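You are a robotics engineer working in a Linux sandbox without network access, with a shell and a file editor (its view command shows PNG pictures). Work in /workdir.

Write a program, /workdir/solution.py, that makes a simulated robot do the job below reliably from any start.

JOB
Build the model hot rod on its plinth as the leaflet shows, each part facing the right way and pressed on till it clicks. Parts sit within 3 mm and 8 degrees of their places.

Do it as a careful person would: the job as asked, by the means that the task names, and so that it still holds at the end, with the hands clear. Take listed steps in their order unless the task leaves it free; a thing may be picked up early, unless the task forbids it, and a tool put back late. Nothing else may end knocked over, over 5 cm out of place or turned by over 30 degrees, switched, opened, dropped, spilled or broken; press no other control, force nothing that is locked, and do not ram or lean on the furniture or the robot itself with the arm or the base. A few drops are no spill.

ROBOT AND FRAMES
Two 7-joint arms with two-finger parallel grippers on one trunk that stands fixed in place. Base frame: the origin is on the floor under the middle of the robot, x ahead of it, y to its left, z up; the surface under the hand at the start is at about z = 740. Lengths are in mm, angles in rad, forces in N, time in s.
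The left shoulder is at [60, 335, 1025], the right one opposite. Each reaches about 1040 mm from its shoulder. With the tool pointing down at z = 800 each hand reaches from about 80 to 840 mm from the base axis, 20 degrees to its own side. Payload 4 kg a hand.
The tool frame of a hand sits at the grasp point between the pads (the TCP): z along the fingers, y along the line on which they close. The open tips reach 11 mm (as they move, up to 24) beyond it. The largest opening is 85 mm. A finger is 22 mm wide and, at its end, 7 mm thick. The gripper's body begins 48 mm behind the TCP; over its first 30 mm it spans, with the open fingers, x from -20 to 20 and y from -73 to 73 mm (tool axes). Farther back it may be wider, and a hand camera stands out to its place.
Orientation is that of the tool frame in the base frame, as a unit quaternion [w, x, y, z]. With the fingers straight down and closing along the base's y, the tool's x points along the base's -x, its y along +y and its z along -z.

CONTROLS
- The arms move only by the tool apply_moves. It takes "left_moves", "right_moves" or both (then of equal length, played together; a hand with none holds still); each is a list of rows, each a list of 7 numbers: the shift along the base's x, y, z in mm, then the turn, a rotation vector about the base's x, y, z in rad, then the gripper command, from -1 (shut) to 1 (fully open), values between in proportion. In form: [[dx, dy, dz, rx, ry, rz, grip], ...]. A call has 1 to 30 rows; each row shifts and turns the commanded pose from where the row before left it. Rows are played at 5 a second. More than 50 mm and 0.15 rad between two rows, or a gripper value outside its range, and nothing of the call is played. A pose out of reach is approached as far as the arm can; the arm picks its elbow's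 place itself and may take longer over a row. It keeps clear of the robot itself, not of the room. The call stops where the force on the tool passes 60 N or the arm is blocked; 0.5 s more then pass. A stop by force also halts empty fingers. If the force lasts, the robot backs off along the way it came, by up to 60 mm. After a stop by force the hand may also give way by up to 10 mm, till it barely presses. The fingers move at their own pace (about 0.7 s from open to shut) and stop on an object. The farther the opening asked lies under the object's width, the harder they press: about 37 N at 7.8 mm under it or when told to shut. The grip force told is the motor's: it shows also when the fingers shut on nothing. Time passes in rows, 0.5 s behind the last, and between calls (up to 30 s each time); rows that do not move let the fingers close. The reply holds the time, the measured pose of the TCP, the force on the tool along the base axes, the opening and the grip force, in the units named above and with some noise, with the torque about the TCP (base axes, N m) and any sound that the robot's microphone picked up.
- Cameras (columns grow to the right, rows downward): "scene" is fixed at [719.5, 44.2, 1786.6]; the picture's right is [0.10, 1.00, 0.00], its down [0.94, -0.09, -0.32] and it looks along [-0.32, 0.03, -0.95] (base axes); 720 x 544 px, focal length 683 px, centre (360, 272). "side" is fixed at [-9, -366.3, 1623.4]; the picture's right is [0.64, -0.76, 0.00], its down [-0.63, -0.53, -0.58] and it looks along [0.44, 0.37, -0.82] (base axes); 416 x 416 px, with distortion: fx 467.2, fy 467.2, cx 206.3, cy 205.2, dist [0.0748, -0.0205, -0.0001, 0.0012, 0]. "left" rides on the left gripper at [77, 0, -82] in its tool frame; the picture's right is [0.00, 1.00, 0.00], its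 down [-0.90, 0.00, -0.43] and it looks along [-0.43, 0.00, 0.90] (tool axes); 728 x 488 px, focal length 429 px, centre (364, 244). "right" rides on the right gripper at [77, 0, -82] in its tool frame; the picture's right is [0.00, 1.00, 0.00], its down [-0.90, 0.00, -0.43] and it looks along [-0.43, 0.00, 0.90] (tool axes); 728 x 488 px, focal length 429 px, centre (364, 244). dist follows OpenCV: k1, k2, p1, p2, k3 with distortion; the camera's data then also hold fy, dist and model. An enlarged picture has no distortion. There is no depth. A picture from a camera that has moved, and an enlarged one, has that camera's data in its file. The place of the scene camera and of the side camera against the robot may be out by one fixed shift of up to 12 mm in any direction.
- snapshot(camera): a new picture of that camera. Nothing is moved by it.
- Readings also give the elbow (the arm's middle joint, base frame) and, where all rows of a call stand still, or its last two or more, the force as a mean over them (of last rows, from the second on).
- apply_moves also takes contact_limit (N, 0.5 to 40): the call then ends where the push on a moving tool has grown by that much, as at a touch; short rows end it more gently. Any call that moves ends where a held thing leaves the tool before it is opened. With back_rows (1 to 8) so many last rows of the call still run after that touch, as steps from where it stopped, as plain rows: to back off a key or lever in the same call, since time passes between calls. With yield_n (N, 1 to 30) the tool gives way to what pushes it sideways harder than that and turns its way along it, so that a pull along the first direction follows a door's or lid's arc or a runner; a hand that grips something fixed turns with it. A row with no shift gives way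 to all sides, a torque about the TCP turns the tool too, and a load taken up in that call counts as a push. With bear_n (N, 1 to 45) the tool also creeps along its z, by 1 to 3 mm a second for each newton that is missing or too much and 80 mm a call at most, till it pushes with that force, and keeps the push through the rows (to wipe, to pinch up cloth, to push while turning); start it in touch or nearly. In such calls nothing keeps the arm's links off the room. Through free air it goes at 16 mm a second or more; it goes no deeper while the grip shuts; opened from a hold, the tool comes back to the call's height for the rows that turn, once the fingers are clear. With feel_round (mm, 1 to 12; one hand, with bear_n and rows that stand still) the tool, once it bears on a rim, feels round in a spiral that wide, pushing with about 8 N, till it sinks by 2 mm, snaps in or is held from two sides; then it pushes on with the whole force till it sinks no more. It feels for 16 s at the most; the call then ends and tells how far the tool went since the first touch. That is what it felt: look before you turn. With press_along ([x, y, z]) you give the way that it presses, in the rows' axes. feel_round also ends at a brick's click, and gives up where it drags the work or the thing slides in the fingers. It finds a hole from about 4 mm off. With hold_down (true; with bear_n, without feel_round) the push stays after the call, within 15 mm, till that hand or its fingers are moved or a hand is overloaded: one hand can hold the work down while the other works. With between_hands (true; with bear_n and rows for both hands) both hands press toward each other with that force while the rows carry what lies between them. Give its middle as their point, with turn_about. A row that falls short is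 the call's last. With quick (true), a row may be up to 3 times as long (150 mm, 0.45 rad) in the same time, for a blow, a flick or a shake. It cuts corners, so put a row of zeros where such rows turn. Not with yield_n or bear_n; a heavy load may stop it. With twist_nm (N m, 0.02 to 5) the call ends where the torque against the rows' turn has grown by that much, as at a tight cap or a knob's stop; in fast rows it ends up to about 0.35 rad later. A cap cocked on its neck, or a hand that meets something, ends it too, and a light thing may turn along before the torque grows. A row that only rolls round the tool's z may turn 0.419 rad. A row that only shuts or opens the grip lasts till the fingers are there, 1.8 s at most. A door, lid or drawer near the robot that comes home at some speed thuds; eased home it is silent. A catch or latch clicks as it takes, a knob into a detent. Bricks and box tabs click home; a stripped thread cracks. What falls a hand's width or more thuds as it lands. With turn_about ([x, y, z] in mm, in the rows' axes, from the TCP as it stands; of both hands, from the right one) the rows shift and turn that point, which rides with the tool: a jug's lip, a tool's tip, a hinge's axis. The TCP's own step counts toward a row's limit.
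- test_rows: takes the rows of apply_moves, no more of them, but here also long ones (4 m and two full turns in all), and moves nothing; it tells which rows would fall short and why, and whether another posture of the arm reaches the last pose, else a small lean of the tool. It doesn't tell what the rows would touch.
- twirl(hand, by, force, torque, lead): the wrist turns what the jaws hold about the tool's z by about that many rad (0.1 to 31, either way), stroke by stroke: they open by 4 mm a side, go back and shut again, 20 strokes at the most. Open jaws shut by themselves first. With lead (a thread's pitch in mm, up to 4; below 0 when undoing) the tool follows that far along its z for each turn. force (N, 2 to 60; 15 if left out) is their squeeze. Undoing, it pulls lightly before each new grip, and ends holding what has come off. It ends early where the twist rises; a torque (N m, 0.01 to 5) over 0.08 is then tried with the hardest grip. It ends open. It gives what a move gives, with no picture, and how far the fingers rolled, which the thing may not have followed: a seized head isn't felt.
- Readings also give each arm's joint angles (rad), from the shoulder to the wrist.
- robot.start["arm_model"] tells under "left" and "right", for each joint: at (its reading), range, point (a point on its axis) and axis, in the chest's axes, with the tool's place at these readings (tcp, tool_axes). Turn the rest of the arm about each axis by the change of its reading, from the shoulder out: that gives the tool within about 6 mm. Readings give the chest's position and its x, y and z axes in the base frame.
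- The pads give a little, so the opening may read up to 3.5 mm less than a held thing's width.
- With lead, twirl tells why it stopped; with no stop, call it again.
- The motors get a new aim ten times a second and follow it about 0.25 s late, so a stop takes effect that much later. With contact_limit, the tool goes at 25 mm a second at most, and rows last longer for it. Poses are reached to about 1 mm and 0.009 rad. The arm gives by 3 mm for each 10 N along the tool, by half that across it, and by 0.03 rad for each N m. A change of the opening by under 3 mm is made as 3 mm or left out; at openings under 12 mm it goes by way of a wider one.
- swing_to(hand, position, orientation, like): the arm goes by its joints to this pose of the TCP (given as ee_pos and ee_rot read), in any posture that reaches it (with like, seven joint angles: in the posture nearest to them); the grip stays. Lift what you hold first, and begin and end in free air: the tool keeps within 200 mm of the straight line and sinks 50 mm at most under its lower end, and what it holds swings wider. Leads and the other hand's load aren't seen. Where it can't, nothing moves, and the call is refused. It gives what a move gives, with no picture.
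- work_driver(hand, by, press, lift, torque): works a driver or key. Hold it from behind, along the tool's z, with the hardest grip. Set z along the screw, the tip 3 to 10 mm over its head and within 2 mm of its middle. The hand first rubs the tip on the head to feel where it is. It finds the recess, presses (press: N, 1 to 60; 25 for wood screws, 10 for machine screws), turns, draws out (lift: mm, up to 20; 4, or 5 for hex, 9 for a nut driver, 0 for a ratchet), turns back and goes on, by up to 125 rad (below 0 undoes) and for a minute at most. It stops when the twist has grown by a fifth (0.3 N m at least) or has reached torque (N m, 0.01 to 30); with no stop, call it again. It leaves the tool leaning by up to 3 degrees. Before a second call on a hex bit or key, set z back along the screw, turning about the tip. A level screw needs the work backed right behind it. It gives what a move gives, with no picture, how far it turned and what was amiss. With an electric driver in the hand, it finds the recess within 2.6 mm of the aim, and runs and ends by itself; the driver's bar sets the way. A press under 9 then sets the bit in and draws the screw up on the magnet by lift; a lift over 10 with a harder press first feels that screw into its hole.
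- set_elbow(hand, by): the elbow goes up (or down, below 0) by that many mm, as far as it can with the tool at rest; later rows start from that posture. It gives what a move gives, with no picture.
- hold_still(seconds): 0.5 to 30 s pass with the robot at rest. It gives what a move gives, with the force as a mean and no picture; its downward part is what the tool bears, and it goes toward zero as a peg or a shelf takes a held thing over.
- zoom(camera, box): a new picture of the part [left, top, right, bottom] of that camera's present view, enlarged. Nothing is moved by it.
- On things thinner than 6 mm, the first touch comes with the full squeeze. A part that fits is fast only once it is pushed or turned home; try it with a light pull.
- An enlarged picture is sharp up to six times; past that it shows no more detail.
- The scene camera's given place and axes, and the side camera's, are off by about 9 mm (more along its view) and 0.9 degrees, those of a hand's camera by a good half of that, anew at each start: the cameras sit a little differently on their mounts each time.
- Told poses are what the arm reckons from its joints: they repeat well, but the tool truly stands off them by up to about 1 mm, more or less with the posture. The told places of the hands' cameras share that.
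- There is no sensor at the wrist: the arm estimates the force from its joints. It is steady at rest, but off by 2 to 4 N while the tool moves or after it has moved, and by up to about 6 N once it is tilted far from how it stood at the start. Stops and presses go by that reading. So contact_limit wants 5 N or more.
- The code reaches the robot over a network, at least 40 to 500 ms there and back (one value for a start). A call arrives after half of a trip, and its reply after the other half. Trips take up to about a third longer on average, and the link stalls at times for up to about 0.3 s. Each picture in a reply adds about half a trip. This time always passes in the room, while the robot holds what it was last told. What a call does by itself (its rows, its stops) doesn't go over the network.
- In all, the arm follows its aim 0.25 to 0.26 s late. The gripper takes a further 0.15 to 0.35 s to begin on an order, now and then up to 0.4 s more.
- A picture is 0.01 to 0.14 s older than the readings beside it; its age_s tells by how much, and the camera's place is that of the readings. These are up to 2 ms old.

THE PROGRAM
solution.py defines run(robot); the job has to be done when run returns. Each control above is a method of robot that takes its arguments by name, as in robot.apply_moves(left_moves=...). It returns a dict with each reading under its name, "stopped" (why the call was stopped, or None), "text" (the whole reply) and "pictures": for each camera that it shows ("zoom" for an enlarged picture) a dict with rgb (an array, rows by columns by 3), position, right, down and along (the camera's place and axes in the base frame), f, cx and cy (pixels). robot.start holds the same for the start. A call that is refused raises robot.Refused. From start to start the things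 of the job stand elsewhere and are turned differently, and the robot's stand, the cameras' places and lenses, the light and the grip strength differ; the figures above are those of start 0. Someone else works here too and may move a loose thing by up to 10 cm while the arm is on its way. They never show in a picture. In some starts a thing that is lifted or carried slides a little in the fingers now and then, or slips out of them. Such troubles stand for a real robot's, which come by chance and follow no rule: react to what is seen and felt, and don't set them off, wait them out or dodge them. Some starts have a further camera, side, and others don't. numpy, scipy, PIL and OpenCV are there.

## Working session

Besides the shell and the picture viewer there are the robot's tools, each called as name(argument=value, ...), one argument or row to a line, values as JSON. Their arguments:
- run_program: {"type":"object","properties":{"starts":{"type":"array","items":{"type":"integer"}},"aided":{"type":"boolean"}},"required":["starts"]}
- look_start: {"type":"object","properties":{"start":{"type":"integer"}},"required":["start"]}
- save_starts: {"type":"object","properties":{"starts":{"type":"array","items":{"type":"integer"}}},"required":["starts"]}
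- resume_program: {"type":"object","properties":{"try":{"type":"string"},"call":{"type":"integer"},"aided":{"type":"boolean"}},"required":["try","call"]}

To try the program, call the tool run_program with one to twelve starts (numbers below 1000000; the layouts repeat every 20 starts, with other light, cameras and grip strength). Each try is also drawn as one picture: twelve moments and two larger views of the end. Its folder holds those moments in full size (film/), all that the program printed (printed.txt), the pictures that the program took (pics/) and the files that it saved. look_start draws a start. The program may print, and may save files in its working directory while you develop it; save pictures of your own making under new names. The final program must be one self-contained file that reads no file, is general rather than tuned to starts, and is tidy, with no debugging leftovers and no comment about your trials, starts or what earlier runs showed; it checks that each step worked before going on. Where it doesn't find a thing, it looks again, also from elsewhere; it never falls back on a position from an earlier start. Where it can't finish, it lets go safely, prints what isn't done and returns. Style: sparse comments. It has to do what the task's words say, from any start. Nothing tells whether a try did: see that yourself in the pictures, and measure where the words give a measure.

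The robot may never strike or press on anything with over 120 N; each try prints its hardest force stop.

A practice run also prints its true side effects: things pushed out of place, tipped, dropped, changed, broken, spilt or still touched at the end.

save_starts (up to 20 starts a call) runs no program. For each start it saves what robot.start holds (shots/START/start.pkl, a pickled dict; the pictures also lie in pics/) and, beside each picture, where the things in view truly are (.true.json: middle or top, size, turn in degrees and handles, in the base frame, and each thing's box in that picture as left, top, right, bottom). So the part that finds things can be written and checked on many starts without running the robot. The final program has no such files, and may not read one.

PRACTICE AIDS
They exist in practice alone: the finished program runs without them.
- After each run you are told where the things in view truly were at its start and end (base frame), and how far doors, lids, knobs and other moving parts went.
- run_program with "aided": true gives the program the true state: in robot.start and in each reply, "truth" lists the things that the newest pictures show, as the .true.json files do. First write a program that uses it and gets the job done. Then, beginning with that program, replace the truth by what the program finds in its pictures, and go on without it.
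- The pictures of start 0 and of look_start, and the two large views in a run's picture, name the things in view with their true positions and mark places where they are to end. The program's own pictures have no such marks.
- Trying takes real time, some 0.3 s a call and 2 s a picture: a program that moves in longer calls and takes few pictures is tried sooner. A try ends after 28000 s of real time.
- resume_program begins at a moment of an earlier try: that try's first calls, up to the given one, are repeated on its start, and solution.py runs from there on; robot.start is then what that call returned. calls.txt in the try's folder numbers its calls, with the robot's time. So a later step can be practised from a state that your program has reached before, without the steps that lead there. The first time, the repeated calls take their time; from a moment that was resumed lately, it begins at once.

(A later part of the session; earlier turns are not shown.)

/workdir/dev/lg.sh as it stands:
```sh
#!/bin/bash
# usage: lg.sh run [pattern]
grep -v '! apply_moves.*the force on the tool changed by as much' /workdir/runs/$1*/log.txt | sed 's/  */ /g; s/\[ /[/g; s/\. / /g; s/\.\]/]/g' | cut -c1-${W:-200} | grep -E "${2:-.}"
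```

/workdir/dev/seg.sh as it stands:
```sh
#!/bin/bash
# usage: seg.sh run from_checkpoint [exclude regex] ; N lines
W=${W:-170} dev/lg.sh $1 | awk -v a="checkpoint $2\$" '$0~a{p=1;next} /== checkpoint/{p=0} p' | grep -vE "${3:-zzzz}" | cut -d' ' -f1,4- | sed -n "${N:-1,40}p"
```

```bash
cd /workdir && cat src/f_hand.py src/j_plan.py
```

```text
# ---------------------------------------------------------------- the hands

STIFFNESS = 1.9  # N/mm, of an arm that presses on something


class Trouble(Exception):
    """A step did not go as planned."""


class NoWay(Trouble):
    """An arm cannot get to where it is wanted."""


class Lost(Trouble):
    """A part cannot be found."""


class Unclear(Trouble):
    """A picture does not show how a part is held."""


class Hand:
    """One arm with its gripper and camera."""

    def __init__(self, cell, name):
        self.cell, self.name, self.arm = cell, name, Arm(cell.reading, name)
        self.side = 1 if name == 'left' else -1
        self.correction, self.wood = np.eye(4), None
        self.command, self.refused = 85.0, []
        self.held, self.hold, self.width = None, None, 0.0
        self.seeds = np.random.default_rng(1).uniform(self.arm.lower, self.arm.limits, (400, 7))
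        self.seeds[:, 1] = abs(self.seeds[:, 1]) * 0.6
        self.seeds[:, 0] *= 0.4
        self.seeds[:, 2] *= 0.5

    @property
    def other(self):
        return self.cell.hands[HANDS[self.side > 0]]

    @property
    def T(self):
        return reading_pose(self.cell.reading, self.name)

    @property
    def q(self):
        return np.array(self.cell.reading[self.name + '_joint angles'])

    @property
    def opening(self):
        return float(np.clip(self.cell.reading[self.name + '_grip_width'], 0, 85))

    @property
    def force(self):
        return np.array(self.cell.reading[self.name + '_ft_force'])

    @property
    def is_empty(self):
        return self.opening < max(self.width - 8, 1.5)

    @property
    def load(self):
        return [(self.held.kind.shape, self.T @ self.hold)] if self.held else []

    @property
    def own_spheres(self):
        """Spheres round the hand and its load, in the tool frame."""
        spheres = hand_spheres(self.opening)
        if self.held:
            shape = self.held.kind.shape
            spheres = np.vstack([spheres, np.r_[apply(self.hold, shape.centre), shape.radius]])
        return spheres

    def spheres(self, q):
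        """Centres and radii of spheres round the hand, its load and the arm, for each posture."""
        T, joints, _ = self.arm.forward(q)
        local = self.own_spheres
        links = [joints[:, a] + t * (joints[:, b] - joints[:, a])
                 for a, b, n in ((6, 5, 2), (5, 3, 6), (3, 1, 6)) for t in np.arange(n) / n]
        centres = local[:, :3] @ T[:, :3, :3].transpose(0, 2, 1) + T[:, None, :3, 3]
        radii = np.r_[local[:, 3], 44, 48, 58, [50] * 5, 66, [52] * 5]
        return np.concatenate([centres, np.stack(links, 1)], 1), radii

    def clearance(self, q, low=False, other_q=None):
        """Room to the things and to the other arm; in low postures the hand itself is among the things."""
        centres, radii = self.spheres(q)
        room = self.cell.room(centres, 30 if low else CLUTTER) - radii
        theirs, their_radii = self.other.spheres(self.other.q if other_q is None else other_q)
        apart = np.linalg.norm(centres[:, :, None] - theirs.reshape(-1, 3), axis=3) - np.tile(their_radii, len(theirs))
        barred = [80 * np.linalg.norm(q - posture, axis=1) - 10 for posture in self.refused]
        return np.min([room[:, -12 if low else 0:].min(1), (apart.min(2) - radii).min(1), *barred], 0)

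    def strain(self, q):
        """What speaks against a posture: joints near their ends, a straight arm, a low elbow, a flipped wrist, a long way."""
        elbow = self.arm.forward(q)[1][:, 3]
        return (40 * np.maximum(0.45 - self.arm.margin(q), 0) ** 2 + 3 * np.maximum(0.7 - q[:, 3], 0)
                + np.maximum(1330 - elbow[:, 2], 0) / 120 + np.maximum(230 - self.side * elbow[:, 1], 0) / 80
                + 3 * np.clip(0.25 - q[:, 5], 0, 0.5) + 0.12 * abs(q - self.q).sum(1))

    def postures(self, goals, seeds=8, room=8, low=False, other_q=None):
        """For each tool pose the easiest clear posture and its strain (inf if there is none)."""
        goals = np.reshape(goals, (-1, 4, 4))
        starts = np.vstack([self.q, self.seeds[:seeds - 1]])
        q, reached = self.arm.solve(np.repeat(goals, seeds, 0), np.tile(starts, (len(goals), 1)), 30, ease=0.35)
        cost = np.full(len(q), np.inf)
        k = np.flatnonzero(reached & (self.arm.margin(q) > 0.08))
        if len(k):
            cost[k] = np.where(self.clearance(q[k], low, other_q) > room, self.strain(q[k]), np.inf)
        best = np.arange(len(goals)) * seeds + cost.reshape(-1, seeds).argmin(1)
        return q[best], cost[best]

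    def above(self, tools):
        """The tool poses, each raised into free air."""
        local, raised, lifts = self.own_spheres, np.array(tools), np.arange(0, 260, 10)
        centres = local[:, :3] @ raised[:, :3, :3].transpose(0, 2, 1) + raised[:, None, :3, 3]
        free = (self.cell.room(centres + lifts[:, None, None, None] * Z) - local[:, 3]).min(2) > 12
        raised[:, 2, 3] += lifts[np.where(free.any(0), free.argmax(0), -1)]
        return raised

    def access(self, tools, backs, other_q=None):
        """For tool poses among the things: postures in free air and down there, and their strain."""
        low, strain = self.postures(tools, low=True, other_q=other_q)
        entries = np.array(tools)
        entries[:, :3, 3] += backs
        high, reached = self.arm.solve(self.above(entries), low)
        reached &= (self.arm.margin(high) > 0.08) & (self.clearance(high, other_q=other_q) > 6)
        return high, low, np.where(reached & (abs(high - low).max(1) < 1), strain, np.inf)

    def is_clear(self, a, b, room):
        """Whether the swing between two postures keeps its distance, less so near its ends."""
        q = np.linspace(a, b, int(abs(b - a).max() / 0.05) + 3)
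        found = self.clearance(q)
        tool = self.spheres(q)[0][:, :2].mean(1)
        allowed = [found[k] - 3 + 0.15 * np.linalg.norm(tool - tool[k], axis=1) for k in (0, -1)]
        return bool((found >= np.minimum(room, np.minimum(*allowed))).all())

    def detours(self, ends):
        """Postures to pass through: the ends drawn back in several ways, and others at random."""
        ways = np.array([(0, 0, 30), (-30, 0, 70), (-80, 0, 150), (0, 120, 30), (-120, 100, 220), (-60, 260, 120)]) * (1, self.side, 1)
        goals = np.array([shifted(T, way) for T in self.arm.forward(ends)[0] for way in ways])
        drawn, reached = self.arm.solve(goals, np.repeat(ends, len(ways), 0))
        scatter = np.random.default_rng(0).normal(size=(50, 7)) * np.linspace(0.3, 1, 50)[:, None]
        others = ends.mean(0) + scatter * [0.6, 0.5, 0.6, 0.5, 1, 1, 0.5]
        return np.vstack([drawn[reached], np.clip(others, self.arm.lower + 0.2, self.arm.limits - 0.2)])

    def exposure(self, q):
        """How far above or beside the middle of the table a load is in these postures."""
        away = self.arm.forward(q.reshape(-1, 7))[0][:, :3, 3] - self.cell.plinth[:3, 3]
        return np.maximum(abs(away) - (130, 480, 170), 0).sum(1).reshape(q.shape[:-1]) / 100

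    def route(self, goal, room=25):
        """Postures that lead to the goal, the goal last."""
        ends = np.array([self.q, goal])
        if self.is_clear(*ends, room):
            return [goal]
        vias = self.detours(ends)
        stops, clear = np.vstack([ends, vias[self.clearance(vias) > room]]), set()
        lengths = np.linalg.norm((stops[:, None] - stops) * [1, 1, 1, 1, 0.6, 0.6, 0.3], axis=2) + 0.2
        if self.held:
            lengths += 2 * self.exposure(stops) + 3 * self.exposure((stops[:, None] + stops) / 2)
        while (after := dijkstra(lengths, indices=1, return_predecessors=True)[1])[0] >= 0:
            path = [0]
            while path[-1] != 1 and ((leg := (path[-1], after[path[-1]])) in clear or self.is_clear(*stops[list(leg)], room)):
                clear.add(leg)
                path.append(leg[1])
            if path[-1] == 1:
                return stops[path[1:]]
            lengths[leg] = lengths[leg[::-1]] = 0
        raise NoWay(f'no clear way for the {self.name} arm')

    def swing(self, goal, splits=2):
        T = self.arm.forward(goal)[0][0]
        path = self.arm.forward(np.linspace(self.q, goal, 9))[0][:, :3, 3]
        if splits == 0 or np.linalg.norm(path - np.linspace(path[0], path[-1], 9), axis=1).max() < 60:
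            x, y, z, w = Rotation.from_matrix(T[:3, :3]).as_quat()
            try:
                stopped = self.cell.call('swing_to', hand=self.name, position=T[:3, 3].tolist(),
                                         orientation=[w, x, y, z], like=goal.tolist())['stopped']
                if stopped:
                    raise Trouble(f'the {self.name} arm was stopped: {stopped}')
                return
            except self.cell.robot.Refused:
                if splits == 0:
                    self.refused.append((self.q + goal) / 2)
                    raise
        self.swing((self.q + goal) / 2, splits - 1)
        self.swing(goal, splits - 1)

    def travel(self, goal):
        """Goes to a posture through free air, by another way where a swing is refused."""
        for _ in range(4):
            with suppress(self.cell.robot.Refused):
                for stop in self.route(goal):
                    self.swing(stop)
                return
            note('refused', self.refused[-1], goal)
        raise NoWay(f'the {self.name} arm finds no way')

    def rows(self, shift, twist=np.zeros(3), step=30.0, count=1):
        n = int(max(count, np.ceil(np.linalg.norm(shift) / step), np.ceil(np.linalg.norm(twist) / 0.12)))
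        return [(np.r_[shift, twist] / n).tolist() + [self.command / 42.5 - 1]] * n

    def play(self, rows, **options):
        while True:
            reply = self.cell.call('apply_moves', **{self.name + '_moves': rows[:30]}, **options)
            rows = rows[30:]
            if reply['stopped'] or not rows:
                return reply

    def move(self, T, step=30.0, **options):
        """Goes to a tool pose in a straight line."""
        now = self.T
        twist = turn_vector(T[:3, :3] @ now[:3, :3].T)
        return self.play(self.rows(T[:3, 3] - now[:3, 3], twist, step), **options)

    def glide(self, T, touch=None):
        """A straight move that has to arrive; with touch it gives up at that much contact."""
        reply = self.move(T, **({'contact_limit': touch} if touch else {}))
        if reply['stopped'] or gap(self.T, T)[0] > 4:
            raise Trouble(f'the {self.name} hand did not get through: {reply["stopped"] or "out of reach"}')

    def shift(self, by, step=30.0, **options):
        return self.play(self.rows(np.asarray(by, float), step=step), **options)

    def feed(self, goal, way, unloaded, force):
        """Moves along a way toward a pose till the push reaches a force; gives how far short of it the hand stays."""
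        if (short := (goal[:3, 3] - self.T[:3, 3]) @ way) > 5:
            self.shift((short + 1) * way, step=1.0, contact_limit=6)
        for _ in range(25):
            short = (goal[:3, 3] - self.T[:3, 3]) @ way
            if short < 1.2 or (unloaded - self.force) @ way > force:
                break
            self.shift(1.8 * way, step=0.9)
        note('fed', short, self.T[:3, 3] - goal[:3, 3], self.force)
        return short

    def withdraw(self):
        """Rises into free air; an empty hand first takes its weight off and backs out along its fingers."""
        if self.force[2] > 15:
            self.shift(self.force[2] / STIFFNESS * Z, step=5.0)
        if not self.held and self.above([self.T])[0, 2, 3] > self.T[2, 3] + 15:
            self.move(self.T @ pose(-40 * Z), step=10.0)
        self.move(self.above([self.T])[0])

    def set_opening(self, opening):
        self.command = float(np.clip(opening, 0, 85))
        return self.play(self.rows(np.zeros(3), count=3))

    def zoom(self, point, radius, tiles):
        """The view round a point, put together from tiles x tiles enlarged pictures."""
        wide = self.cell.robot.start['pictures'][self.name]
        size = np.array(wide['rgb'].shape[1::-1])
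        q = apply(inverse(self.T @ CAMERA @ self.correction), point)
        eighths = np.clip(np.ceil(16 * wide['f'] * radius / q[2] / size[1] / tiles), 1, 8 // tiles)
        tile = (size * eighths / 8).astype(int)
        middle = wide['f'] * q[:2] / q[2] + [wide['cx'], wide['cy']]
        corner = np.clip(middle - tile * tiles / 2, 0, size - tile * tiles).astype(int)
        boxes = [[np.r_[corner + tile * (i, j), corner + tile * (i + 1, j + 1)].tolist() for i in range(tiles)]
                 for j in range(tiles)]
        grid = [[self.cell.robot.zoom(camera=self.name, box=b)['pictures']['zoom'] for b in row] for row in boxes]
        return grid[0][0] if tiles == 1 else dict(grid[0][0], rgb=stitched([[p['rgb'] for p in row] for row in grid]))

    def look(self, point=None, radius=None, tiles=1, settle=True):
        """A picture from this hand: the whole view, or enlarged round a point."""
        if settle:
            self.cell.call('hold_still', seconds=0.5)
        if point is None:
            picture = self.cell.robot.snapshot(camera=self.name)['pictures'][self.name]
        else:
            picture = self.zoom(point, radius, tiles)
        view = View(picture, self.correction)
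        view.hand, view.tool = self, self.T
        view.blockers = [(fingers(round(self.opening)), self.T), (gripper(round(self.other.opening)), self.other.T)]
        return view

    def go_any(self, goals):
        """Travels to the easiest of these tool poses, if there is one."""
        q, cost = self.postures(np.array(goals), seeds=5, room=25)
        for k in np.argsort(cost)[:3]:
            if cost[k] < 9:
                try:
                    self.travel(q[k])
                    return True
                except NoWay:
                    continue
        return False

    def go_view(self, point, direction, distance, rolls=(0, 0.4, -0.4, np.pi), high=0.1):
        """Takes the camera to where it sees the point along the direction, high in its picture."""
        eye, axes = point - distance * unit(direction), frame(direction, X)
        return self.go_any([pose(eye, axes @ turn(roll * Z) @ turn(-high * X)) @ inverse(CAMERA) for roll in rolls])

    def park(self):
        place = np.array([300, 450 * self.side, 1030])
        if np.linalg.norm(self.T[:3, 3] - place) > 20:
            self.go_any([pose(place, turn(a * Z) @ DOWN) for a in np.arange(8) * np.pi / 4])


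# ---------------------------------------------------------------- planning

def spun(kind, T):
    """The poses to try for a part: a wheel's spin is free, and its x axis is best upward."""
    if not kind.round:
        return [T]
    axle = T[:3, 2]
    T = pose(T[:3, 3], frame(axle, np.cross(axle, Z) if abs(axle[2]) < 0.999 else Y))
    return [T] if abs(axle[2]) < 0.5 else [T @ twin for twin in kind.twins[::4]]


def strains(hand, grasps, T, costs, backs):
    """What the arm has against each grasp on a part at T, going by the best one of each orientation."""
    order = np.argsort(costs)[:np.isfinite(costs).sum()]
    families, first = np.unique(grasps.family[order], return_index=True)
    found = np.full(grasps.family.max() + 1, np.inf)
    if len(order):
        tools = T @ grasps.tools[order[first]]
        found[families] = 0.6 * hand.access(tools, backs(tools))[2]
    return found[grasps.family]


def along_tool(tools):
    return -40 * tools[..., :3, 2]


class Routes:
    """For one hand: the cost of putting a part on with each grasp, and of getting there by turning it over."""

    def __init__(self, cell, hand, part, place):
        grasps, M = part.kind.grasps, cell.plinth @ place
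        self.mount = grasps.mount_costs(M)
        self.mount += strains(hand, grasps, M, self.mount + grasps.costs, lambda _: 25 * M[:3, 2])
        self.rooms = Rooms(grasps, M, cell.things(part), np.isfinite(self.mount))
        for costs in grasps.taking:
            while not self.rooms.settle((costs + self.direct).argmin()):
                pass
        rests = [rest for rest, _, _ in grasps.releases]
        stale = np.array([6.0 * part.rests.count(rest) for rest in rests])
        self.to_go = np.full(len(grasps.rests), 99.0)
        for _ in range(5):
            self.onward = grasps.leaving + (self.to_go[rests] + stale)[:, None]
            totals = grasps.taking + np.minimum(self.direct, self.onward.min(0))
            self.to_go, self.next = totals.min(1).clip(0, 99), totals.argmin(1)

    @property
    def direct(self):
        return self.mount + room_cost(self.rooms.bounds)


def free_spots(cell, hand, part, count=7):
    """Places on and beside the hand's mat with most room for the part, and what speaks against each."""
    radius = part.kind.shape.radius
    on_mat = table_grid((0, 0), (MAT.high[:2] - radius) // 15 * 15, 15).reshape(-1, 2)
    beside = table_grid((0, hand.side * (MAT.high[1] + radius + 20)), (60, 0), 20).reshape(-1, 2)
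    spots = apply(cell.mats[hand.name], [(*xy, BOARD) for xy in on_mat] + [(*xy, 0) for xy in beside])
    spots[:, 2] = [TABLE + BOARD] * len(on_mat) + [TABLE] * len(beside)
    others = np.vstack([apply(T, shape.edge_points[::3]) for shape, T in cell.fixtures() + cell.loose(part)])
    free = cKDTree(others[:, :2]).query(spots[:, :2])[0] - radius
    costs = np.where(free > 8, 40 / np.clip(free, 8, 70), np.inf) + 0.3 * (spots[:, 2] == TABLE)
    found = []
    while len(found) < count and np.isfinite(costs.min()):
        found.append((spots[costs.argmin()], costs.min()))
        costs[np.linalg.norm(spots - found[-1][0], axis=1) < 35] = np.inf
    return found


def release_width(part, grip, width, rest, T):
    """The width that the fingers have to clear: the whole part's, if it is to tip over from T into its rest."""
    tips = gap(T, part.kind.grasps.rests[rest])[1] > 0.1
    return min(2 * abs(apply(inverse(grip), part.kind.shape.corners)[:, 1]).max(), 76) if tips else width


def find_spot(cell, hand, part, grip, width, rest, T):
    """Where to let the part go, turned as T, so that it can be taken up well again; and a posture over there."""
    grasps, things = part.kind.grasps, cell.things(part)
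    following = part.routes.next[rest]
    again, again_width = grasps.rests[rest] @ grasps.tools[following], grasps.widths[following]
    options = [(pose(spot, turn(a * np.pi / 6 * Z)), cost) for spot, cost in free_spots(cell, hand, part) for a in range(12)]
    if not options:
        return None
    places, costs = (np.array(v) for v in zip(*options))
    high, _, strain = hand.access(places @ T @ grip, 20 * Z)
    costs = costs + 0.6 * strain
    k = np.flatnonzero(np.isfinite(costs))
    if len(k):
        costs[k] += 0.6 * hand.access(places[k] @ again, along_tool(places[k] @ again))[2]
    best, least, widths = None, np.inf, {width, release_width(part, grip, width, rest, T)}
    for k in np.argsort(costs):
        if costs[k] + 2 * room_cost(ROOMY) >= least:
            break
        cost = costs[k] + room_cost(min(tightest(places[k] @ T @ grip, w, things)[0] for w in widths))
        cost += room_cost(tightest(places[k] @ again, again_width, things)[0])
        if cost < least:
            best, least = (places[k], high[k]), cost
    return best


def plan_pick(cell, hand, part, aside):
    """The best grasp: the tool's pose, the width, and the way to let go on the table (None: onto the car)."""
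    grasps, routes, things, plans = part.kind.grasps, part.routes, cell.things(part), []
    for T in spun(part.kind, part.T):
        pick = grasps.costs + grasps.floor_costs(T, cell.floor_at(part.centre))
        pick += strains(hand, grasps, T, pick, along_tool)
        rooms = Rooms(grasps, T, things, np.isfinite(pick))
        onward, spot_searches = routes.onward + 3, 0
        elsewhere = onward.min(0)
        while spot_searches < 8:
            direct = routes.direct + (np.inf if aside else 0)
            total = pick + room_cost(rooms.bounds) + np.minimum(direct, elsewhere)
            k = total.argmin()
            if not np.isfinite(total[k]):
                break
            if not rooms.settle(k) or (direct[k] <= elsewhere[k] and not routes.rooms.settle(k)):
                continue
            tool, width = T @ grasps.tools[k], grasps.widths[k]
            if not np.isfinite(hand.access(tool[None], along_tool(tool))[2][0]):
                pick[grasps.family == grasps.family[k]] = np.inf
                continue
            release = None if direct[k] <= elsewhere[k] else onward[:, k].argmin()
            if release is None or find_spot(cell, hand, part, grasps.tools[k], width, *grasps.releases[release][:2]):
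                plans.append((total[k], T, tool, width, release))
                break
            onward[release, grasps.family == grasps.family[k]] = np.inf
            elsewhere, spot_searches = onward.min(0), spot_searches + 1
    if not plans:
        raise NoWay(f'no way to take the {part.kind.name}')
    cost, part.T, *plan = min(plans, key=lambda found: found[0])
    note('plan', part.kind.name, hand.name, cost, 'up', part.T[2, :3], 'tilt', np.degrees(tilt_of(plan[0])), 'w', plan[1],
         'room', tightest(plan[0], plan[1], things)[0], None if plan[2] is None else grasps.releases[plan[2]][1][2, :3])
    return plan


def fingertip_poses(cell, point, leans):
    """Poses in which the shut fingers touch a point of the car from above, each with its lean."""
    for lean, bearing, roll in [(0, 0, roll) for roll in range(4)] + list(itertools.product(leans, range(8), range(4))):
        R = cell.plinth[:3, :3] @ turn(turn(bearing * np.pi / 4 * Z) @ X * lean) @ turn(roll * np.pi / 2 * Z) @ DOWN
        tips = box(11, 7.5, (tip_reach(0),) * 2) @ R.T
        yield pose(point - tips[tips[:, 2] < tips[:, 2].min() + 0.5].mean(0), R), lean


def plan_press(hand, options, way, things, frail=(), other_q=None):
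    """The best of these (cost, tool pose) pairs for the shut hand: the pose, and the postures from free air to it."""
    options = sorted(options, key=lambda option: option[0])
    for first in range(0, len(options), 80):
        costs, tools = (np.array(v) for v in zip(*options[first:first + 80]))
        high, low, strain = hand.access(tools, -20 * way, other_q)
        for k in np.argsort(costs + 0.4 * strain)[:np.isfinite(strain).sum()]:
            if tightest(shifted(tools[k], -3 * way), 0, things)[0] > 1 and tightest(tools[k], 0, frail)[0] > 7:
                note('press plan', costs[k], strain[k], np.degrees(tilt_of(tools[k])))
                return tools[k], np.linspace(high[k], low[k], 3)
    raise NoWay(f'no way for the {hand.name} hand to press on the car')


def plan_hold_down(cell, worker, tool, postures):
    """How the other hand can press the chassis down beside the axle, clear of the worker in these postures."""
    centres, radii = worker.spheres(postures)
    work, local, options = apply(inverse(cell.plinth), tool[:3, 3]), hand_spheres(0), []
    for x, y, z in HOLD_DOWN_SPOTS:
        for T, lean in fingertip_poses(cell, apply(cell.plinth, (x, -np.sign(work[1]) * y, z)), (0.3, 0.55, 0.8)):
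            apart = np.linalg.norm(apply(T, local[:, :3])[:, None, None] - centres, axis=3) - radii - local[:, 3, None, None]
            if apart.min() > 10:
                options.append((((x - work[0]) / 30) ** 2 + 3 * lean ** 2 + 10 / min(apart.min(), 30), T))
    return plan_press(worker.other, options, -Z, cell.things(), cell.fixtures()[2:], postures)
```

```bash
cd /workdir && ls runs | tail -20; N=1,70 W=190 dev/seg.sh 030_start11 m8 'refused|press plan'
```

```text
026_start9
027_start5
027_start6
027_start8
027_start9
028_start5
028_start6
028_start8
028_start9
029_start5
029_start6
029_start8
030_start10
030_start11
030_start12
030_start13
030_start14
030_start15
030_start16
030_start17
571 v92 plan air scoop left 5.92 up [0 0 1] tilt 0.10 w 28.10 room 12.00 None
579 v94 examine air scoop 0.84 (1.14 0.00) (164 164 164 164 155)
579 v94 plan air scoop left 5.81 up [-0 0 1] tilt 0.01 w 28.10 room 12.00 None
584 v94 grip 28.00 28.10 33.60 [-0.1 -0.3 1.6]
586 v94 carry 2 [-43 50 132] [7 394 206]
590 v95 hold [0.44 0.68 0.7 0.4 ] 1 [-0.64 -0.2 -0.49] [-0.01 0.03 0 ]
591 v96 car 0.55 (0.55) [0.13 -0.18 0.19] [0.03 -0.17 -0 ]
595 v97 hold [0.67 0.68 0.71 0.38] 0 [0 0 0] [0 0 0]
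596 v98 car 0.61 (0.61) [0.15 0.18 -0.06] [-0.02 -0.05 -0.01]
598 v98 off [0 0] [-0.28 0.53 0.22] [0.3 2.2 2.3] tilt 0.14
602 v98 fed 4.22 [0.6 -0.5 4.2] [-1.6 0.5 14.3]
602 v98 MISSED air scoop
605 v99 hold [0.49 0.68 0.7 0.58] 1 [0.24 0.27 0.18] [0.07 -0.02 0 ]
606 v100 car 0.61 (0.61) [0.07 -0.09 0.02] [-0 0.04 -0.01]
608 v100 off [1.4 0 ] [0.27 0.55 -0.48] [-0.9 -0.4 1.5] tilt 0.19
611 v100 fed 4.82 [-0 0.1 4.8] [-2.2 0.3 11.3]
611 v100 MISSED air scoop
614 v101 hold [0.27 0.68 0.68 0.33] 1 [-0.61 -0.61 -0.45] [0.03 0.07 -0.05]
615 v102 car 0.62 (0.62) [-0.38 -0.12 -0.07] [-0.01 0.03 0.01]
617 v102 off [-1.4 0 ] [0.18 0.23 -0.35] [-0.1 0.1 0.9] tilt 0.29
622 v102 fed 3.05 [0.8 -1.7 3 ] [-2.2 -0.5 12.5]
622 v102 MISSED air scoop
625 v103 hold [0.65 0.7 0.7 0.42] 1 [0.1 0.04 0.09] [0.12 -0 -0.02]
626 v104 car 0.61 (0.61) [0.36 0.23 0.17] [0.01 -0.06 -0.01]
628 v104 off [0 1.4] [0.43 0.16 0.28] [-2 -0.3 0.5] tilt 0.32
631 v104 fed 4.07 [0.6 0.3 4.1] [-3 0.5 10.1]
631 v104 MISSED air scoop
634 v105 hold [0.63 0.62 0.71 0.39] 2 [-0.03 -0.02 0.06] [1.4 -0.22 0.51]
635 v106 car 0.61 (0.61) [0.01 -0.31 -0.03] [-0 0.02 -0 ]
637 v106 off [0 -1.4] [-0.06 -0.13 -0.53] [-0.8 -0.3 0.9] tilt 1.66
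640 v106 fed 4.57 [0.5 0.2 4.6] [-2.2 1.7 10.3]
640 v106 MISSED air scoop
643 v107 hold [0.52 0.67 0.68 0.42] 1 [0.19 -0.26 0.17] [0.04 0.01 0.03]
644 v108 car 0.60 (0.60) [-0.15 0.33 -0.1 ] [0.01 -0.03 -0.01]
646 v108 off [0 0] [0.56 0.37 -0.21] [-0.3 0 1.2] tilt 1.69
650 v108 fed 3.59 [0.2 -0.5 3.6] [-2.6 -1.9 13 ]
650 v108 MISSED air scoop
653 v109 hold [0.57 0.71 0.71 0.37] 1 [0.13 0.35 0.11] [0.09 -0.03 0.05]
654 v110 car 0.61 (0.61) [0.09 -0.05 0.05] [-0.01 0.02 0.01]
656 v110 off [1.4 1.4] [-0.64 0.67 -0.75] [-2.4 0.3 1.2] tilt 1.79
660 v110 fed 3.95 [-0.2 1 4 ] [-5.4 2.5 13.1]
660 v110 MISSED air scoop
663 v111 hold [0.65 0.69 0.69 0.6 ] 1 [0.04 0.13 0.04] [0.06 0.03 0.02]
664 v112 car 0.61 (0.61) [0.19 -0.1 -0.07] [-0.01 0.03 -0 ]
666 v112 off [-1.4 -1.4] [-0.13 0.53 1 ] [-1.2 -0.9 1.9] tilt 1.85
669 v112 fed 3.70 [0.7 -1.7 3.7] [-0.6 -2.6 11.6]
669 v112 MISSED air scoop
672 v113 hold [0.61 0.7 0.7 0.37] 1 [-0.13 -0.25 -0.08] [0.04 -0 -0 ]
673 v114 car 0.61 (0.61) [-0.09 0 0.14] [0 -0.03 0.02]
675 v114 off [1.4 -1.4] [-0.88 -0.57 -1.08] [-1.2 0.7 1.4] tilt 1.89
679 v114 fed 5.22 [0 0.2 5.2] [-4.9 2.2 10.5]
679 v114 MISSED air scoop
682 v115 hold [0.69 0.7 0.71 0.38] 0 [0 0 0] [0 0 0]
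683 v116 car 0.60 (0.60) [-0.1 0.02 0.06] [-0.01 0.03 -0.02]
685 v116 off [-1.4 1.4] [-0.84 0.75 -0.52] [-1.3 -0.8 0.4] tilt 1.91
687 v116 fed 1.18 [0.76 -0.16 1.18] [-0.7 1.7 2.1]
692 v116 ! apply_moves None snap
692 v116 press [3.3 7.6 11.3 15.2 17.3] [-2.9 3 17.7] 28.00
699 v117 car 0.56 (0.56) [-0.17 0 -0.25] [0.04 -0.03 0 ]
701 v118 sits air scoop True 0.85 [1 -0 0.1][-0 1 0]
701 v118 MOUNTED air scoop True True [464.6 73.5]
```

```bash
cd /workdir && cat dev/dev.py dev/xr.py dev/lib.py | head -220; cat src/c_vision.py
```

```text
import pickle as _pk, time as _time, os as _os
_REC=[]; _IMS=[]; _T0=_time.time(); _CELL=[None]; _N=[0]
def _fmt(x):
    if isinstance(x,np.ndarray) and x.shape==(4,4): return str(x[:3,3].round(1))+str(np.degrees(turn_vector(x[:3,:3])).round(0))
    if isinstance(x,np.ndarray): return str(x.round(2) if x.size and abs(x).max()<3 else x.round(1))
    if isinstance(x,(list,tuple)): return '('+' '.join(map(_fmt,x))+')'
    if isinstance(x,(float,np.floating)): return '%.2f'%x
    return str(x)
def note(*a,show=None):
    c=_CELL[0]; line=' '.join(map(_fmt,a))
    with open('log.txt','a') as f: f.write('%d t%.0f r%.0f v%d '%(_N[0],c.reading['time_s'] if c else 0,_time.time()-_T0,len(_REC))+line+'\n')
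    if show is not None:
        with open('fits.pkl','ab') as f: _pk.dump((a[0],[v.number for v in show[0]],next((k.name for k in EASIEST_FIRST if k.shape is show[1]),'car'),show[2],line),f)
_look=Hand.look
def _rec_look(self,*a,**k):
    v=_look(self,*a,**k); R=v.told[:3,:3]; c=self.cell
    r=dict(tag='',hand=self.name,tool=v.tool,opening=self.opening,corr=self.correction.copy(),time=c.reading['time_s'],wood=self.wood,other=(self.other.T,self.other.opening),
        held=(self.held.kind.name if self.held else None,self.hold),plinth=c.plinth,built=len(c.built),
        pic=dict(rgb=cv2.imencode('.jpg',v.rgb[...,::-1],[1,95])[1],position=v.told[:3,3],right=R[:,0],down=R[:,1],along=R[:,2],f=v.f,cx=v.middle[0]+.5,cy=v.middle[1]+.5))
    with open('views.pkl','ab') as f: _pk.dump(r,f)
    v.number=len(_REC); _REC.append(0)
    return v
Hand.look=_rec_look
class _Counting:
    def __init__(s,r,start=None): s._r=r; s.start=start or r.start; s.Refused=r.Refused
    def __getattr__(s,n):
        f=getattr(s._r,n)
        def g(**k):
            _N[0]+=1
            r=f(**k)
            if r.get('stopped') or r.get('heard'): note('   !',n,str(r.get('stopped'))[:150],r.get('heard') or '')
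            return r
        return g
def _state(c):
    st={k:v for k,v in c.robot.start.items() if k!='pictures'}
    st['pictures']={h:dict(c.robot.start['pictures'][h],rgb=np.zeros_like(c.robot.start['pictures'][h]['rgb'])) for h in HANDS}
    return dict(start=st,n=_N[0],plinth=c.plinth,stand=c.stand,mats=c.mats,boards=[(s is MAT,T) for s,T in c.boards],built=len(c.built),
        parts=[(EASIEST_FIRST.index(p.kind),p.T,p.last_seen,p.sure) for p in c.parts],
        hands={n:(h.correction,h.wood,h.command,c.parts.index(h.held) if h.held else None,h.hold,getattr(h,'width',0)) for n,h in c.hands.items()},reading={k:v for k,v in c.reading.items() if k!='pictures'})
def checkpoint(c,name):
    _pk.dump(_state(c),open(f'state_{name}.pkl','wb')); note('== checkpoint',name)
def restore(robot,path):
    S=_pk.load(open(path,'rb')); now=robot.start
    c=Cell(_Counting(robot,S['start'])); c.reading=now or S['reading']; _N[0]=S['n']; _CELL[0]=c
    c.plinth,c.stand,c.mats=S['plinth'],S['stand'],S['mats']; c.boards=[(MAT if m else RACK,T) for m,T in S['boards']]
    c.built+=[(k.shape,T) for k,T in LEAFLET[:S['built']-1]]; c.car=Assembly(c.built); c.parts=[]; c.clicks=S['built']-1
    for k,T,seen,sure in S['parts']:
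        p=Part(EASIEST_FIRST[k]); p.T,p.last_seen,p.sure=T,seen,sure; c.parts.append(p)
    for n,(corr,wood,cmd,held,hold,w) in S['hands'].items():
        h=c.hands[n]; h.correction,h.wood,h.command,h.hold,h.width=corr,wood,cmd,hold,w; h.held=None if held is None else c.parts[held]
    return c
def fresh(robot):
    c=_CELL[0]=Cell(_Counting(robot)); return c

_travel=Hand.travel
def _tr(self,goal):
    if self.held:
        q=self.q; P=[]
        for g in self.route(goal): P.append(self.arm.forward(np.linspace(q,g,9))[0][:,:3,3]); q=g
        P=np.vstack(P); note('carry',len(P)//9,(P.min(0)-self.cell.plinth[:3,3]).round(),(P.max(0)-self.cell.plinth[:3,3]).round())
    _travel(self,goal)
Hand.travel=_tr

FROM=None
_run,_survey,_build,_Cell=run,survey,build,Cell
def survey(c):
    if not FROM: _survey(c); checkpoint(c,'m0'); print('unseen',[p.kind.name for p in c.parts if p.T is None])
def build(c,kind,place):
    n=next(i for i,s in enumerate(LEAFLET) if s[1] is place)
    if n>=len(c.built)-1: _build(c,kind,place); checkpoint(c,'m%d'%(n+1))
def run(robot):
    global Cell
    c=restore(robot,FROM) if FROM else fresh(robot)
    Cell=lambda r:c
    _run(robot)
import sys,glob,pickle,os,time,json
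sys.path.insert(0,'/workdir/dev')
from sheet import load,sheet
for _f in sorted(glob.glob('/workdir/src/*.py')): exec(compile(open(_f).read(),_f,'exec'))
def note(*a,show=None): print(*[round(x,2) if isinstance(x,float) else x for x in a])
np.set_printoptions(precision=2,suppress=True,linewidth=200)
def overlay(view,items,crop=None,size=None,label='',flip=False):
    im=(255*(view.rgb/255.)**0.8).astype('u1')
    pts=[]
    for shape,T in items:
        k=visible_edges(view,shape,T); P=apply(T,shape.edge_points[k]); t=shape.tangents[k]@T[:3,:3].T*shape.lengths[k,None]*0.3
        pts.append((view.project(P-t)[0],view.project(P+t)[0]))
    s=1; o=np.zeros(2)
    if crop is not None:
        uv=view.project(np.vstack([apply(T,sh.corners) for sh,T in items]))[0]; c=(uv.min(0)+uv.max(0))/2; r=(uv.max(0)-uv.min(0)).max()/2*crop
        s=size/2/r; o=c-r
        im=cv2.warpAffine(im,np.array([[s,0,-o[0]*s],[0,s,-o[1]*s]]),(size,size),flags=cv2.INTER_LINEAR)
    for A,B in pts:
        for a,b in zip((A-o)*s*16,(B-o)*s*16): cv2.line(im,tuple(a.astype(int).tolist()),tuple(b.astype(int).tolist()),(0,255,60),1,cv2.LINE_AA,4)
    if flip: im=im[::-1,::-1].copy()
    cv2.putText(im,label,(4,16),0,0.5,(255,0,255),1,cv2.LINE_AA)
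    return im
def yawpose(p,deg): return pose(p,turn(Z*np.radians(deg)))
class H_:
    def __init__(s,name): s.name=name; s.correction=np.eye(4); s.wood=np.array([127.,100,76])
def loadv(run,tags=None):
    S=load(run); hands={h:H_(h) for h in HANDS}; out=[]
    for k,s in enumerate(S):
        if tags and not any(s['tag'].startswith(t) for t in tags): continue
        im=s['pic']['rgb']
        if im.shape[1]>800: s['pic']['rgb']=stitched([[im[:488,:728],im[:488,728:]],[im[488:,:728],im[488:,728:]]])
        v=View(s['pic'],s['corr']); v.hand=hands[s['hand']]; v.tool=s['tool']; v.tag=s['tag']; v.number=k; v.rec=s
        v.blockers=[(fingers(round(s['opening'])),s['tool'])]; out.append(v)
    return out,hands
def pp(T): return str(T[:3,3].round(1))+str(np.degrees(turn_vector(T[:3,:3])).round(2))
def ortho(v,T,O,U,V,ur,vr,k=8,grid=5,label=''):
    u=np.arange(ur[0],ur[1],1/k); w=np.arange(vr[1],vr[0],-1/k)
    P=np.array(O,float)+u[None,:,None]*np.array(U,float)+w[:,None,None]*np.array(V,float)
    im=sample(v.rgb,v.project(apply(T,P))[0]); im=(255*(im/255.)**0.8).astype('u1'); g=im.copy()
    for a in np.arange(np.ceil(ur[0]/grid)*grid,ur[1],grid):
        x=int(round((a-ur[0])*k)); cv2.line(g,(x,0),(x,9999),(0,255,255),1)
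    for a in np.arange(np.ceil(vr[0]/grid)*grid,vr[1],grid):
        y=int(round((vr[1]-a)*k)); cv2.line(g,(0,y),(9999,y),(0,255,255),1)
    im=cv2.addWeighted(im,0.7,g,0.3,0)
    for a in np.arange(np.ceil(ur[0]/grid/2)*grid*2,ur[1],grid*2): cv2.putText(im,f'{a:.0f}',(int((a-ur[0])*k)-8,12),0,0.4,(255,255,0),1)
    for a in np.arange(np.ceil(vr[0]/grid/2)*grid*2,vr[1],grid*2): cv2.putText(im,f'{a:.0f}',(0,int((vr[1]-a)*k)+4),0,0.4,(255,255,0),1)
    cv2.putText(im,label,(30,im.shape[0]-6),0,0.5,(255,0,255),1)
    return im
class Cc: pass
def scene(st):
    """calibrated mat views of a start, by side, and the layout"""
    f=f'/workdir/dev/scene{st}.pkl'
    run={6:'010',0:'010'}.get(st,RUNS.get(st,'011'))+f'_start{st}'
    V,H=loadv(run)
    if not os.path.exists(f):
        views=V[:6]; c=Cc()
        g=sweep(views, CHASSIS, (480, 40), (240, 330), np.arange(0, 360, 4), 4); T=best_of((rough_support(views,CHASSIS,T),T) for T in g)[1]
        g=sweep(views, STAND, T[:2, 3] + (190, 0), (130, 200), np.arange(-24, 25, 3), 4); S=best_of((rough_support(views,STAND,T),T) for T in g)[1]
        c.plinth=calibrate([v for v in V[6:] if v.tag!='mat' and v.size[0]>800],T)[0]
        for v in V: v.T=v.told@v.hand.correction
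        c.stand=best_fit(views,STAND,[S])[1]; c.boards=[]
        for side in (1,-1):
            M=find_board(c,views,MAT,c.plinth[:2,3]+(20,290*side),(130,150),np.arange(-9,10,3))
            vs=[v for v in V if v.tag=='mat' and (v.hand.name=='left')==(side>0)]
            if edge_support(vs,MAT,M)[1]>1000: M=best_fit(vs,MAT,[M])[1]
            c.boards.append((MAT,M))
            c.boards.append((RACK,find_board(c,vs+views,RACK,M[:2,3]+(-175,0),(60,130),np.arange(-36,37,4))))
        pickle.dump(dict(plinth=c.plinth,stand=c.stand,boards=[T for _,T in c.boards],corr={h:H[h].correction for h in H}),open(f,'wb'))
    L=pickle.load(open(f,'rb')); c=Cc(); c.plinth,c.stand=L['plinth'],L['stand']; c.boards=list(zip((MAT,RACK,MAT,RACK),L['boards'])); c.parts=[]
    for v in V: v.T=v.told@L['corr'][v.hand.name]
    c.views={h:[v for v in V if v.tag=='mat' and v.hand.name==h] for h in HANDS}; c.mats=dict(zip(HANDS,L['boards'][::2]))
    for h in HANDS:
        g=table_grid(c.plinth[:2,3],(120,400),10); px=[on_grid(v,v.softened,g,TABLE)[on_grid(v,v.free,g,TABLE)>0] for v in V[:6] if v.hand.name==h]
        H[h].wood=np.median(np.vstack(px),0)
    c.truth={}
    for j in glob.glob(f'/workdir/shots/{st%20}/pics/*.true.json'):
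        for t in json.load(open(j))['things']: c.truth[(t['name'],tuple(t['centre']))]=t
    c.truth=list(c.truth.values())
    return c
RUNS={}
_src=open('/workdir/dev/dev.py').read()
exec(_src[_src.index("class _Counting"):_src.index("def checkpoint")]); exec(_src[_src.index("def restore"):_src.index("_travel=")]); import pickle as _pk; _N=[0]; _CELL=[None]
class NoRobot:
    start=None; Refused=RuntimeError
def state(run,name): return restore(NoRobot(),glob.glob(f'/workdir/runs/{run}*/state_{name}.pkl')[0])
def _all(f):
    out=[]
    with open(f,'rb') as h:
        while True:
            try: out.append(pickle.load(h))
            except EOFError: return out
def views_of(run):
    d=glob.glob(f'/workdir/runs/{run}*')[0]; R=_all(d+'/views.pkl') if os.path.exists(d+'/views.pkl') else []; cache={}
    def get(k):
        if k not in cache:
            s=R[k]; v=View(dict(s['pic'],rgb=cv2.imdecode(s['pic']['rgb'],1)[...,::-1]),s['corr']); v.hand=H_(s['hand']); v.hand.correction=s['corr']
            if s['wood'] is not None: v.hand.wood=s['wood']
            v.tool=s['tool']; v.rec=s; v.number=k
            v.blockers=[(fingers(round(s['opening'])),s['tool']),(gripper(round(s['other'][1])),s['other'][0])]; cache[k]=v
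        return cache[k]
    return get,R,(_all(d+'/fits.pkl') if os.path.exists(d+'/fits.pkl') else [])
KIND={k.name:k for k in EASIEST_FIRST}
@lru_cache(None)
def car_of(n): return Assembly([(CHASSIS,np.eye(4))]+[(k.shape,T) for k,T in LEAFLET[:n-1]])
def grid_of(ims,cols,out):
    h,w=ims[0].shape[:2]; ims=ims+[np.zeros_like(ims[0])]*(-len(ims)%cols)
    cv2.imwrite(out,np.vstack([np.hstack(ims[i:i+cols]) for i in range(0,len(ims),cols)])[...,::-1])


# ---------------------------------------------------------------- pictures

def sample(image, uv):
    """The image at pixel positions of shape (rows, columns, 2); zero outside it."""
    return cv2.remap(image, np.ascontiguousarray(uv, np.float32), None, cv2.INTER_LINEAR)


def saturate(contrast):
    return contrast / (contrast + 0.035)


def contrast_along(field, normal):
    nx, ny = normal[:, :1], normal[:, 1:]
    return np.sqrt(np.maximum(field[..., 0] * (nx * nx - ny * ny) + field[..., 1] * 2 * nx * ny, 0))


class View:
    """A picture, the pose of its camera, and the solids that stand in the way in it."""

    def __init__(self, picture, correction=np.eye(4)):
        U, _, Vt = np.linalg.svd(np.array([picture[k] for k in ('right', 'down', 'along')], float).T)
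        self.told = pose(picture['position'], U @ Vt)
        self.T = self.told @ correction
        self.rgb, self.f = np.ascontiguousarray(picture['rgb']), picture['f']
        self.middle = np.array([picture['cx'], picture['cy']]) - 0.5
        self.size = np.array(self.rgb.shape[1::-1])
        self.blockers = []
        self.levels = {}

    @property
    def eye(self):
        return self.T[:3, 3]

    @cached_property
    def softened(self):
        return cv2.GaussianBlur(self.rgb, (0, 0), self.f / 430)

    @cached_property
    def wood(self):
        """The colour that the table has round each 16th pixel."""
        pixels = np.float32(self.softened[::16, ::16])
        warmth, green, _ = np.moveaxis(tints(pixels, self.hand.wood), -1, 0)
        weight = np.float32((abs(warmth) < 0.075) & (abs(green) < 0.04) & (self.free[::16, ::16] > 0))[..., None]
        spread = 25 * self.f / 16 / np.linalg.norm(self.on_level(self.size / 2, TABLE) - self.eye).clip(100, 600)
        sums = cv2.GaussianBlur(np.dstack([pixels * weight, weight]), (0, 0), spread)
        usual = self.hand.wood * np.median(pixels) / self.hand.wood.mean()
        return np.float32((sums[..., :3] + 0.02 * usual) / (sums[..., 3:] + 0.02))

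    def colours(self, uv):
        return tints(sample(self.softened, uv), sample(self.wood, np.clip(uv, 0, self.size - 17) / 16))

    def project(self, points):
        q = (points - self.eye) @ self.T[:3, :3]
        depth = np.maximum(q[..., 2], 1.0)
        return q[..., :2] * (self.f / depth)[..., None] + self.middle, depth

    def rays(self, uv):
        xy = (np.asarray(uv, float) - self.middle) / self.f
        return unit(np.concatenate([xy, np.ones_like(xy[..., :1])], -1) @ self.T[:3, :3].T)

    def on_level(self, uv, z):
        rays = self.rays(uv)
        return self.eye + rays * ((z - self.eye[2]) / np.minimum(rays[..., 2:], -1e-3))

    def shows(self, points, border=3):
        uv, _ = self.project(points)
        seen = ((uv > border) & (uv < self.size - 1 - border)).all(1)
        for solid, T in self.blockers:
            k, back = np.flatnonzero(seen), inverse(T)
            if len(k):
                seen[k] = ~solid.hides(apply(back, points[k]), apply(back, self.eye))
        return seen

    def behind(self, blockers):
        """The same view with more solids in the way."""
        view = copy(self)
        view.blockers = self.blockers + list(blockers)
        view.__dict__.pop('free', None)
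        return view

    @cached_property
    def free(self):
        """255 where no blocker is in the way."""
        free = np.full(self.rgb.shape[:2], 255, np.uint8)
        for solid, T in self.blockers:
            for piece in solid.pieces:
                uv, depth = self.project(apply(T, piece))
                if depth.min() > 15:
                    cv2.fillConvexPoly(free, cv2.convexHull(uv.astype(np.int32)), 0)
        return cv2.erode(free, np.ones((15, 15)))

    def edge_field(self, level):
        """Squared relative contrast at double its direction's angle, at 1 / 2**level of the size."""
        if level not in self.levels:
            image = self.rgb.astype(np.float32)
            for _ in range(level):
                image = cv2.pyrDown(image)
            image = cv2.GaussianBlur(image, (0, 0), 0.5 if level else 0.8)
            gx, gy = (cv2.Scharr(image, -1, *d, scale=1 / 32) for d in ((1, 0), (0, 1)))
            light = cv2.GaussianBlur(image.mean(2), (0, 0), 2.0) + 0.15 * image.mean() + 4
            field = np.dstack([(gx * gx - gy * gy).sum(2), 2 * (gx * gy).sum(2)])
            self.levels[level] = field / (light * light)[..., None]
        return self.levels[level]

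    def edge_lines(self, points, tangents):
        """Pixel, image normal, and the world direction (in px per mm) that moves the edge along it."""
        uv, depth = self.project(points)
        along = unit(self.project(points + 0.1 * tangents)[0] - uv)
        normal = np.stack([-along[..., 1], along[..., 0]], -1)
        lean = -(normal * (uv - self.middle)).sum(-1) / self.f
        way = np.concatenate([normal, lean[..., None]], -1) @ self.T[:3, :3].T
        return uv, normal, way * (self.f / depth)[..., None]


def stitched(tiles):
    """Two rows of two pictures as one, with their exposures evened out."""
    def ratio(a, b):
        return np.median((a.mean((1, 2)) + 1) / (b.mean((1, 2)) + 1))

    (a, b), (c, d) = tiles
    b = b * ratio(a[:, -2:], b[:, :2])
    c = c * ratio(a[-2:].swapaxes(0, 1), c[:2].swapaxes(0, 1))
    d = d * np.sqrt(ratio(c[:, -2:], d[:, :2]) * ratio(b[-2:].swapaxes(0, 1), d[:2].swapaxes(0, 1)))
    return np.vstack([np.hstack([a, b]), np.hstack([c, d])]).clip(0, 255).astype(np.uint8)


def visible_edges(view, shape, T):
    k = shape.seen_edges(apply(inverse(T), view.eye))
    return k[view.shows(apply(T, shape.edge_points[k]))]


def slide_onto(view, shape, T, reach):
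    """The shift of the shape across the line of sight, within reach, that suits the picture best."""
    k = visible_edges(view, shape, T)
    if len(k) < 10:
        return np.zeros(3)
    uv, normal, way = view.edge_lines(apply(T, shape.edge_points[k]), shape.tangents[k] @ T[:3, :3].T)
    scale = np.linalg.norm(way, axis=1).mean()
    level = int(np.clip(np.log2(reach * scale / 10), 0, 3))
    steps = np.arange(-np.ceil(reach * scale / 2 ** level), np.ceil(reach * scale / 2 ** level) + 1)
    shifts = np.stack(np.meshgrid(steps, steps), -1).reshape(-1, 2)
    field = sample(view.edge_field(level), uv[:, None] / 2 ** level + shifts)
    scores = shape.lengths[k] @ saturate(contrast_along(field, normal))
    return view.T[:3, :2] @ shifts[scores.argmax()] * 2 ** level / scale


class Matches:
    """The strongest image edges that lie within reach (mm) of each visible edge point of a shape."""

    def __init__(self, views, shape, T, reach, every=1):
        self.pivot = apply(T, shape.centre)
        found = [self.search(view, shape, T, reach, every) for view in views]
        self.index, self.ways, self.offsets, self.strengths, self.pixels = map(np.concatenate, zip(*found))
        self.lengths = shape.lengths[self.index] * every
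        arms = apply(T, shape.edge_points[self.index]) - self.pivot
        self.jacobian = np.hstack([self.ways, np.cross(arms, self.ways)]).astype(np.float32)

    @staticmethod
    def search(view, shape, T, reach, every):
        k = visible_edges(view, shape, T)[::every]
        if not len(k):
            return k, np.zeros((0, 3)), np.zeros((0, 3)), np.zeros((0, 3)), np.zeros(0)
        uv, normal, way = view.edge_lines(apply(T, shape.edge_points[k]), shape.tangents[k] @ T[:3, :3].T)
        scale = np.linalg.norm(way, axis=1, keepdims=True)
        span = max(1.5 * reach * scale.mean(), 3)
        level = int(np.clip(np.log2(span / 7), 0, 3))
        steps = np.arange(-np.ceil(span / 2 ** level) - 1, np.ceil(span / 2 ** level) + 2)
        field = sample(view.edge_field(level), uv[:, None] / 2 ** level + steps[:, None] * normal[:, None])
        contrast = contrast_along(field, normal)
        before, here, after = contrast[:, :-2], contrast[:, 1:-1], contrast[:, 2:]
        at = steps[1:-1] + np.clip(0.5 * (after - before) / np.maximum(2 * here - before - after, 1e-6), -1, 1)
        strength = np.where((here >= before) & (here > after), saturate(here), 0)
        best = np.arange(len(k))[:, None], np.argsort(-strength, axis=1)[:, :3]
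        return k, way / scale, np.float32(at[best] * 2 ** level / scale), strength[best], 2 ** level / scale[:, 0]

    def nearest(self, steps, width):
        """For each step of the pose and each point: the offset of the edge it suits best, and how well."""
        width = np.float32(np.hypot(width, 0.55 * self.pixels))[:, None]
        misses = self.offsets - (np.float32(steps) @ self.jacobian.T)[..., None]
        suits = self.strengths * np.exp(-0.5 * np.minimum((misses / width) ** 2, 60))
        return self.offsets[np.arange(len(self.index)), suits.argmax(-1)], suits.max(-1)

    def support(self):
        """How well each edge point is borne out by the picture, from 0 to 1."""
        return self.nearest(np.zeros(6), 0.3)[1]

    def information(self):
        return (self.jacobian.T * (self.lengths * self.support())) @ self.jacobian


def fit(views, shape, T, reaches=(3, 1.5, 0.8), stiffness=np.zeros((6, 6)), home=None, starts=24, every=1):
    """Moves the shape onto the pictures' edges, from several starts; stiffness (6x6) holds it to the pose home."""
    home = T if home is None else home
    scale = np.repeat([1, 0.6 * shape.radius], 3)
    draws = np.random.default_rng(0).normal(size=(starts, 6)) * (np.arange(starts) > 0)[:, None]
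    for reach in reaches:
        m = Matches(views, shape, T, reach, every)
        away = np.r_[apply(home, shape.centre) - m.pivot, turn_vector(home[:3, :3] @ T[:3, :3].T)]
        spread = np.linalg.inv(np.diag((2.5 * scale / reach) ** 2) + stiffness / 10)
        steps = draws[:starts if reach > 1 else 1] @ np.linalg.cholesky(spread).T
        products = (m.jacobian[:, :, None] * m.jacobian[:, None]).reshape(-1, 36)
        damping = np.diag(0.5 * scale ** 2)
        for width in reach * np.array([0.35, 0.3, 0.25, 0.2, 0.2]):
            offsets, suits = m.nearest(steps, width)
            w = np.float32(m.lengths * suits)
            H = (w @ products).reshape(-1, 6, 6) + stiffness + damping
            g = (w * offsets) @ m.jacobian + stiffness @ away + steps @ damping
            steps = np.linalg.solve(H, g[..., None])[..., 0]
        strain = np.einsum('ki,ij,kj->k', steps - away, stiffness, steps - away)
        T = nudged(T, steps[(m.nearest(steps, 0.2 * reach)[1] @ m.lengths - 0.5 * strain).argmax()], m.pivot)
    return T


def edge_support(views, shape, T):
    """Mean support of the shape's visible edges, and how many mm of them show."""
    m = Matches(views, shape, T, 0.8)
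    return m.lengths @ m.support() / max(m.lengths.sum(), 1.0), m.lengths.sum()
```

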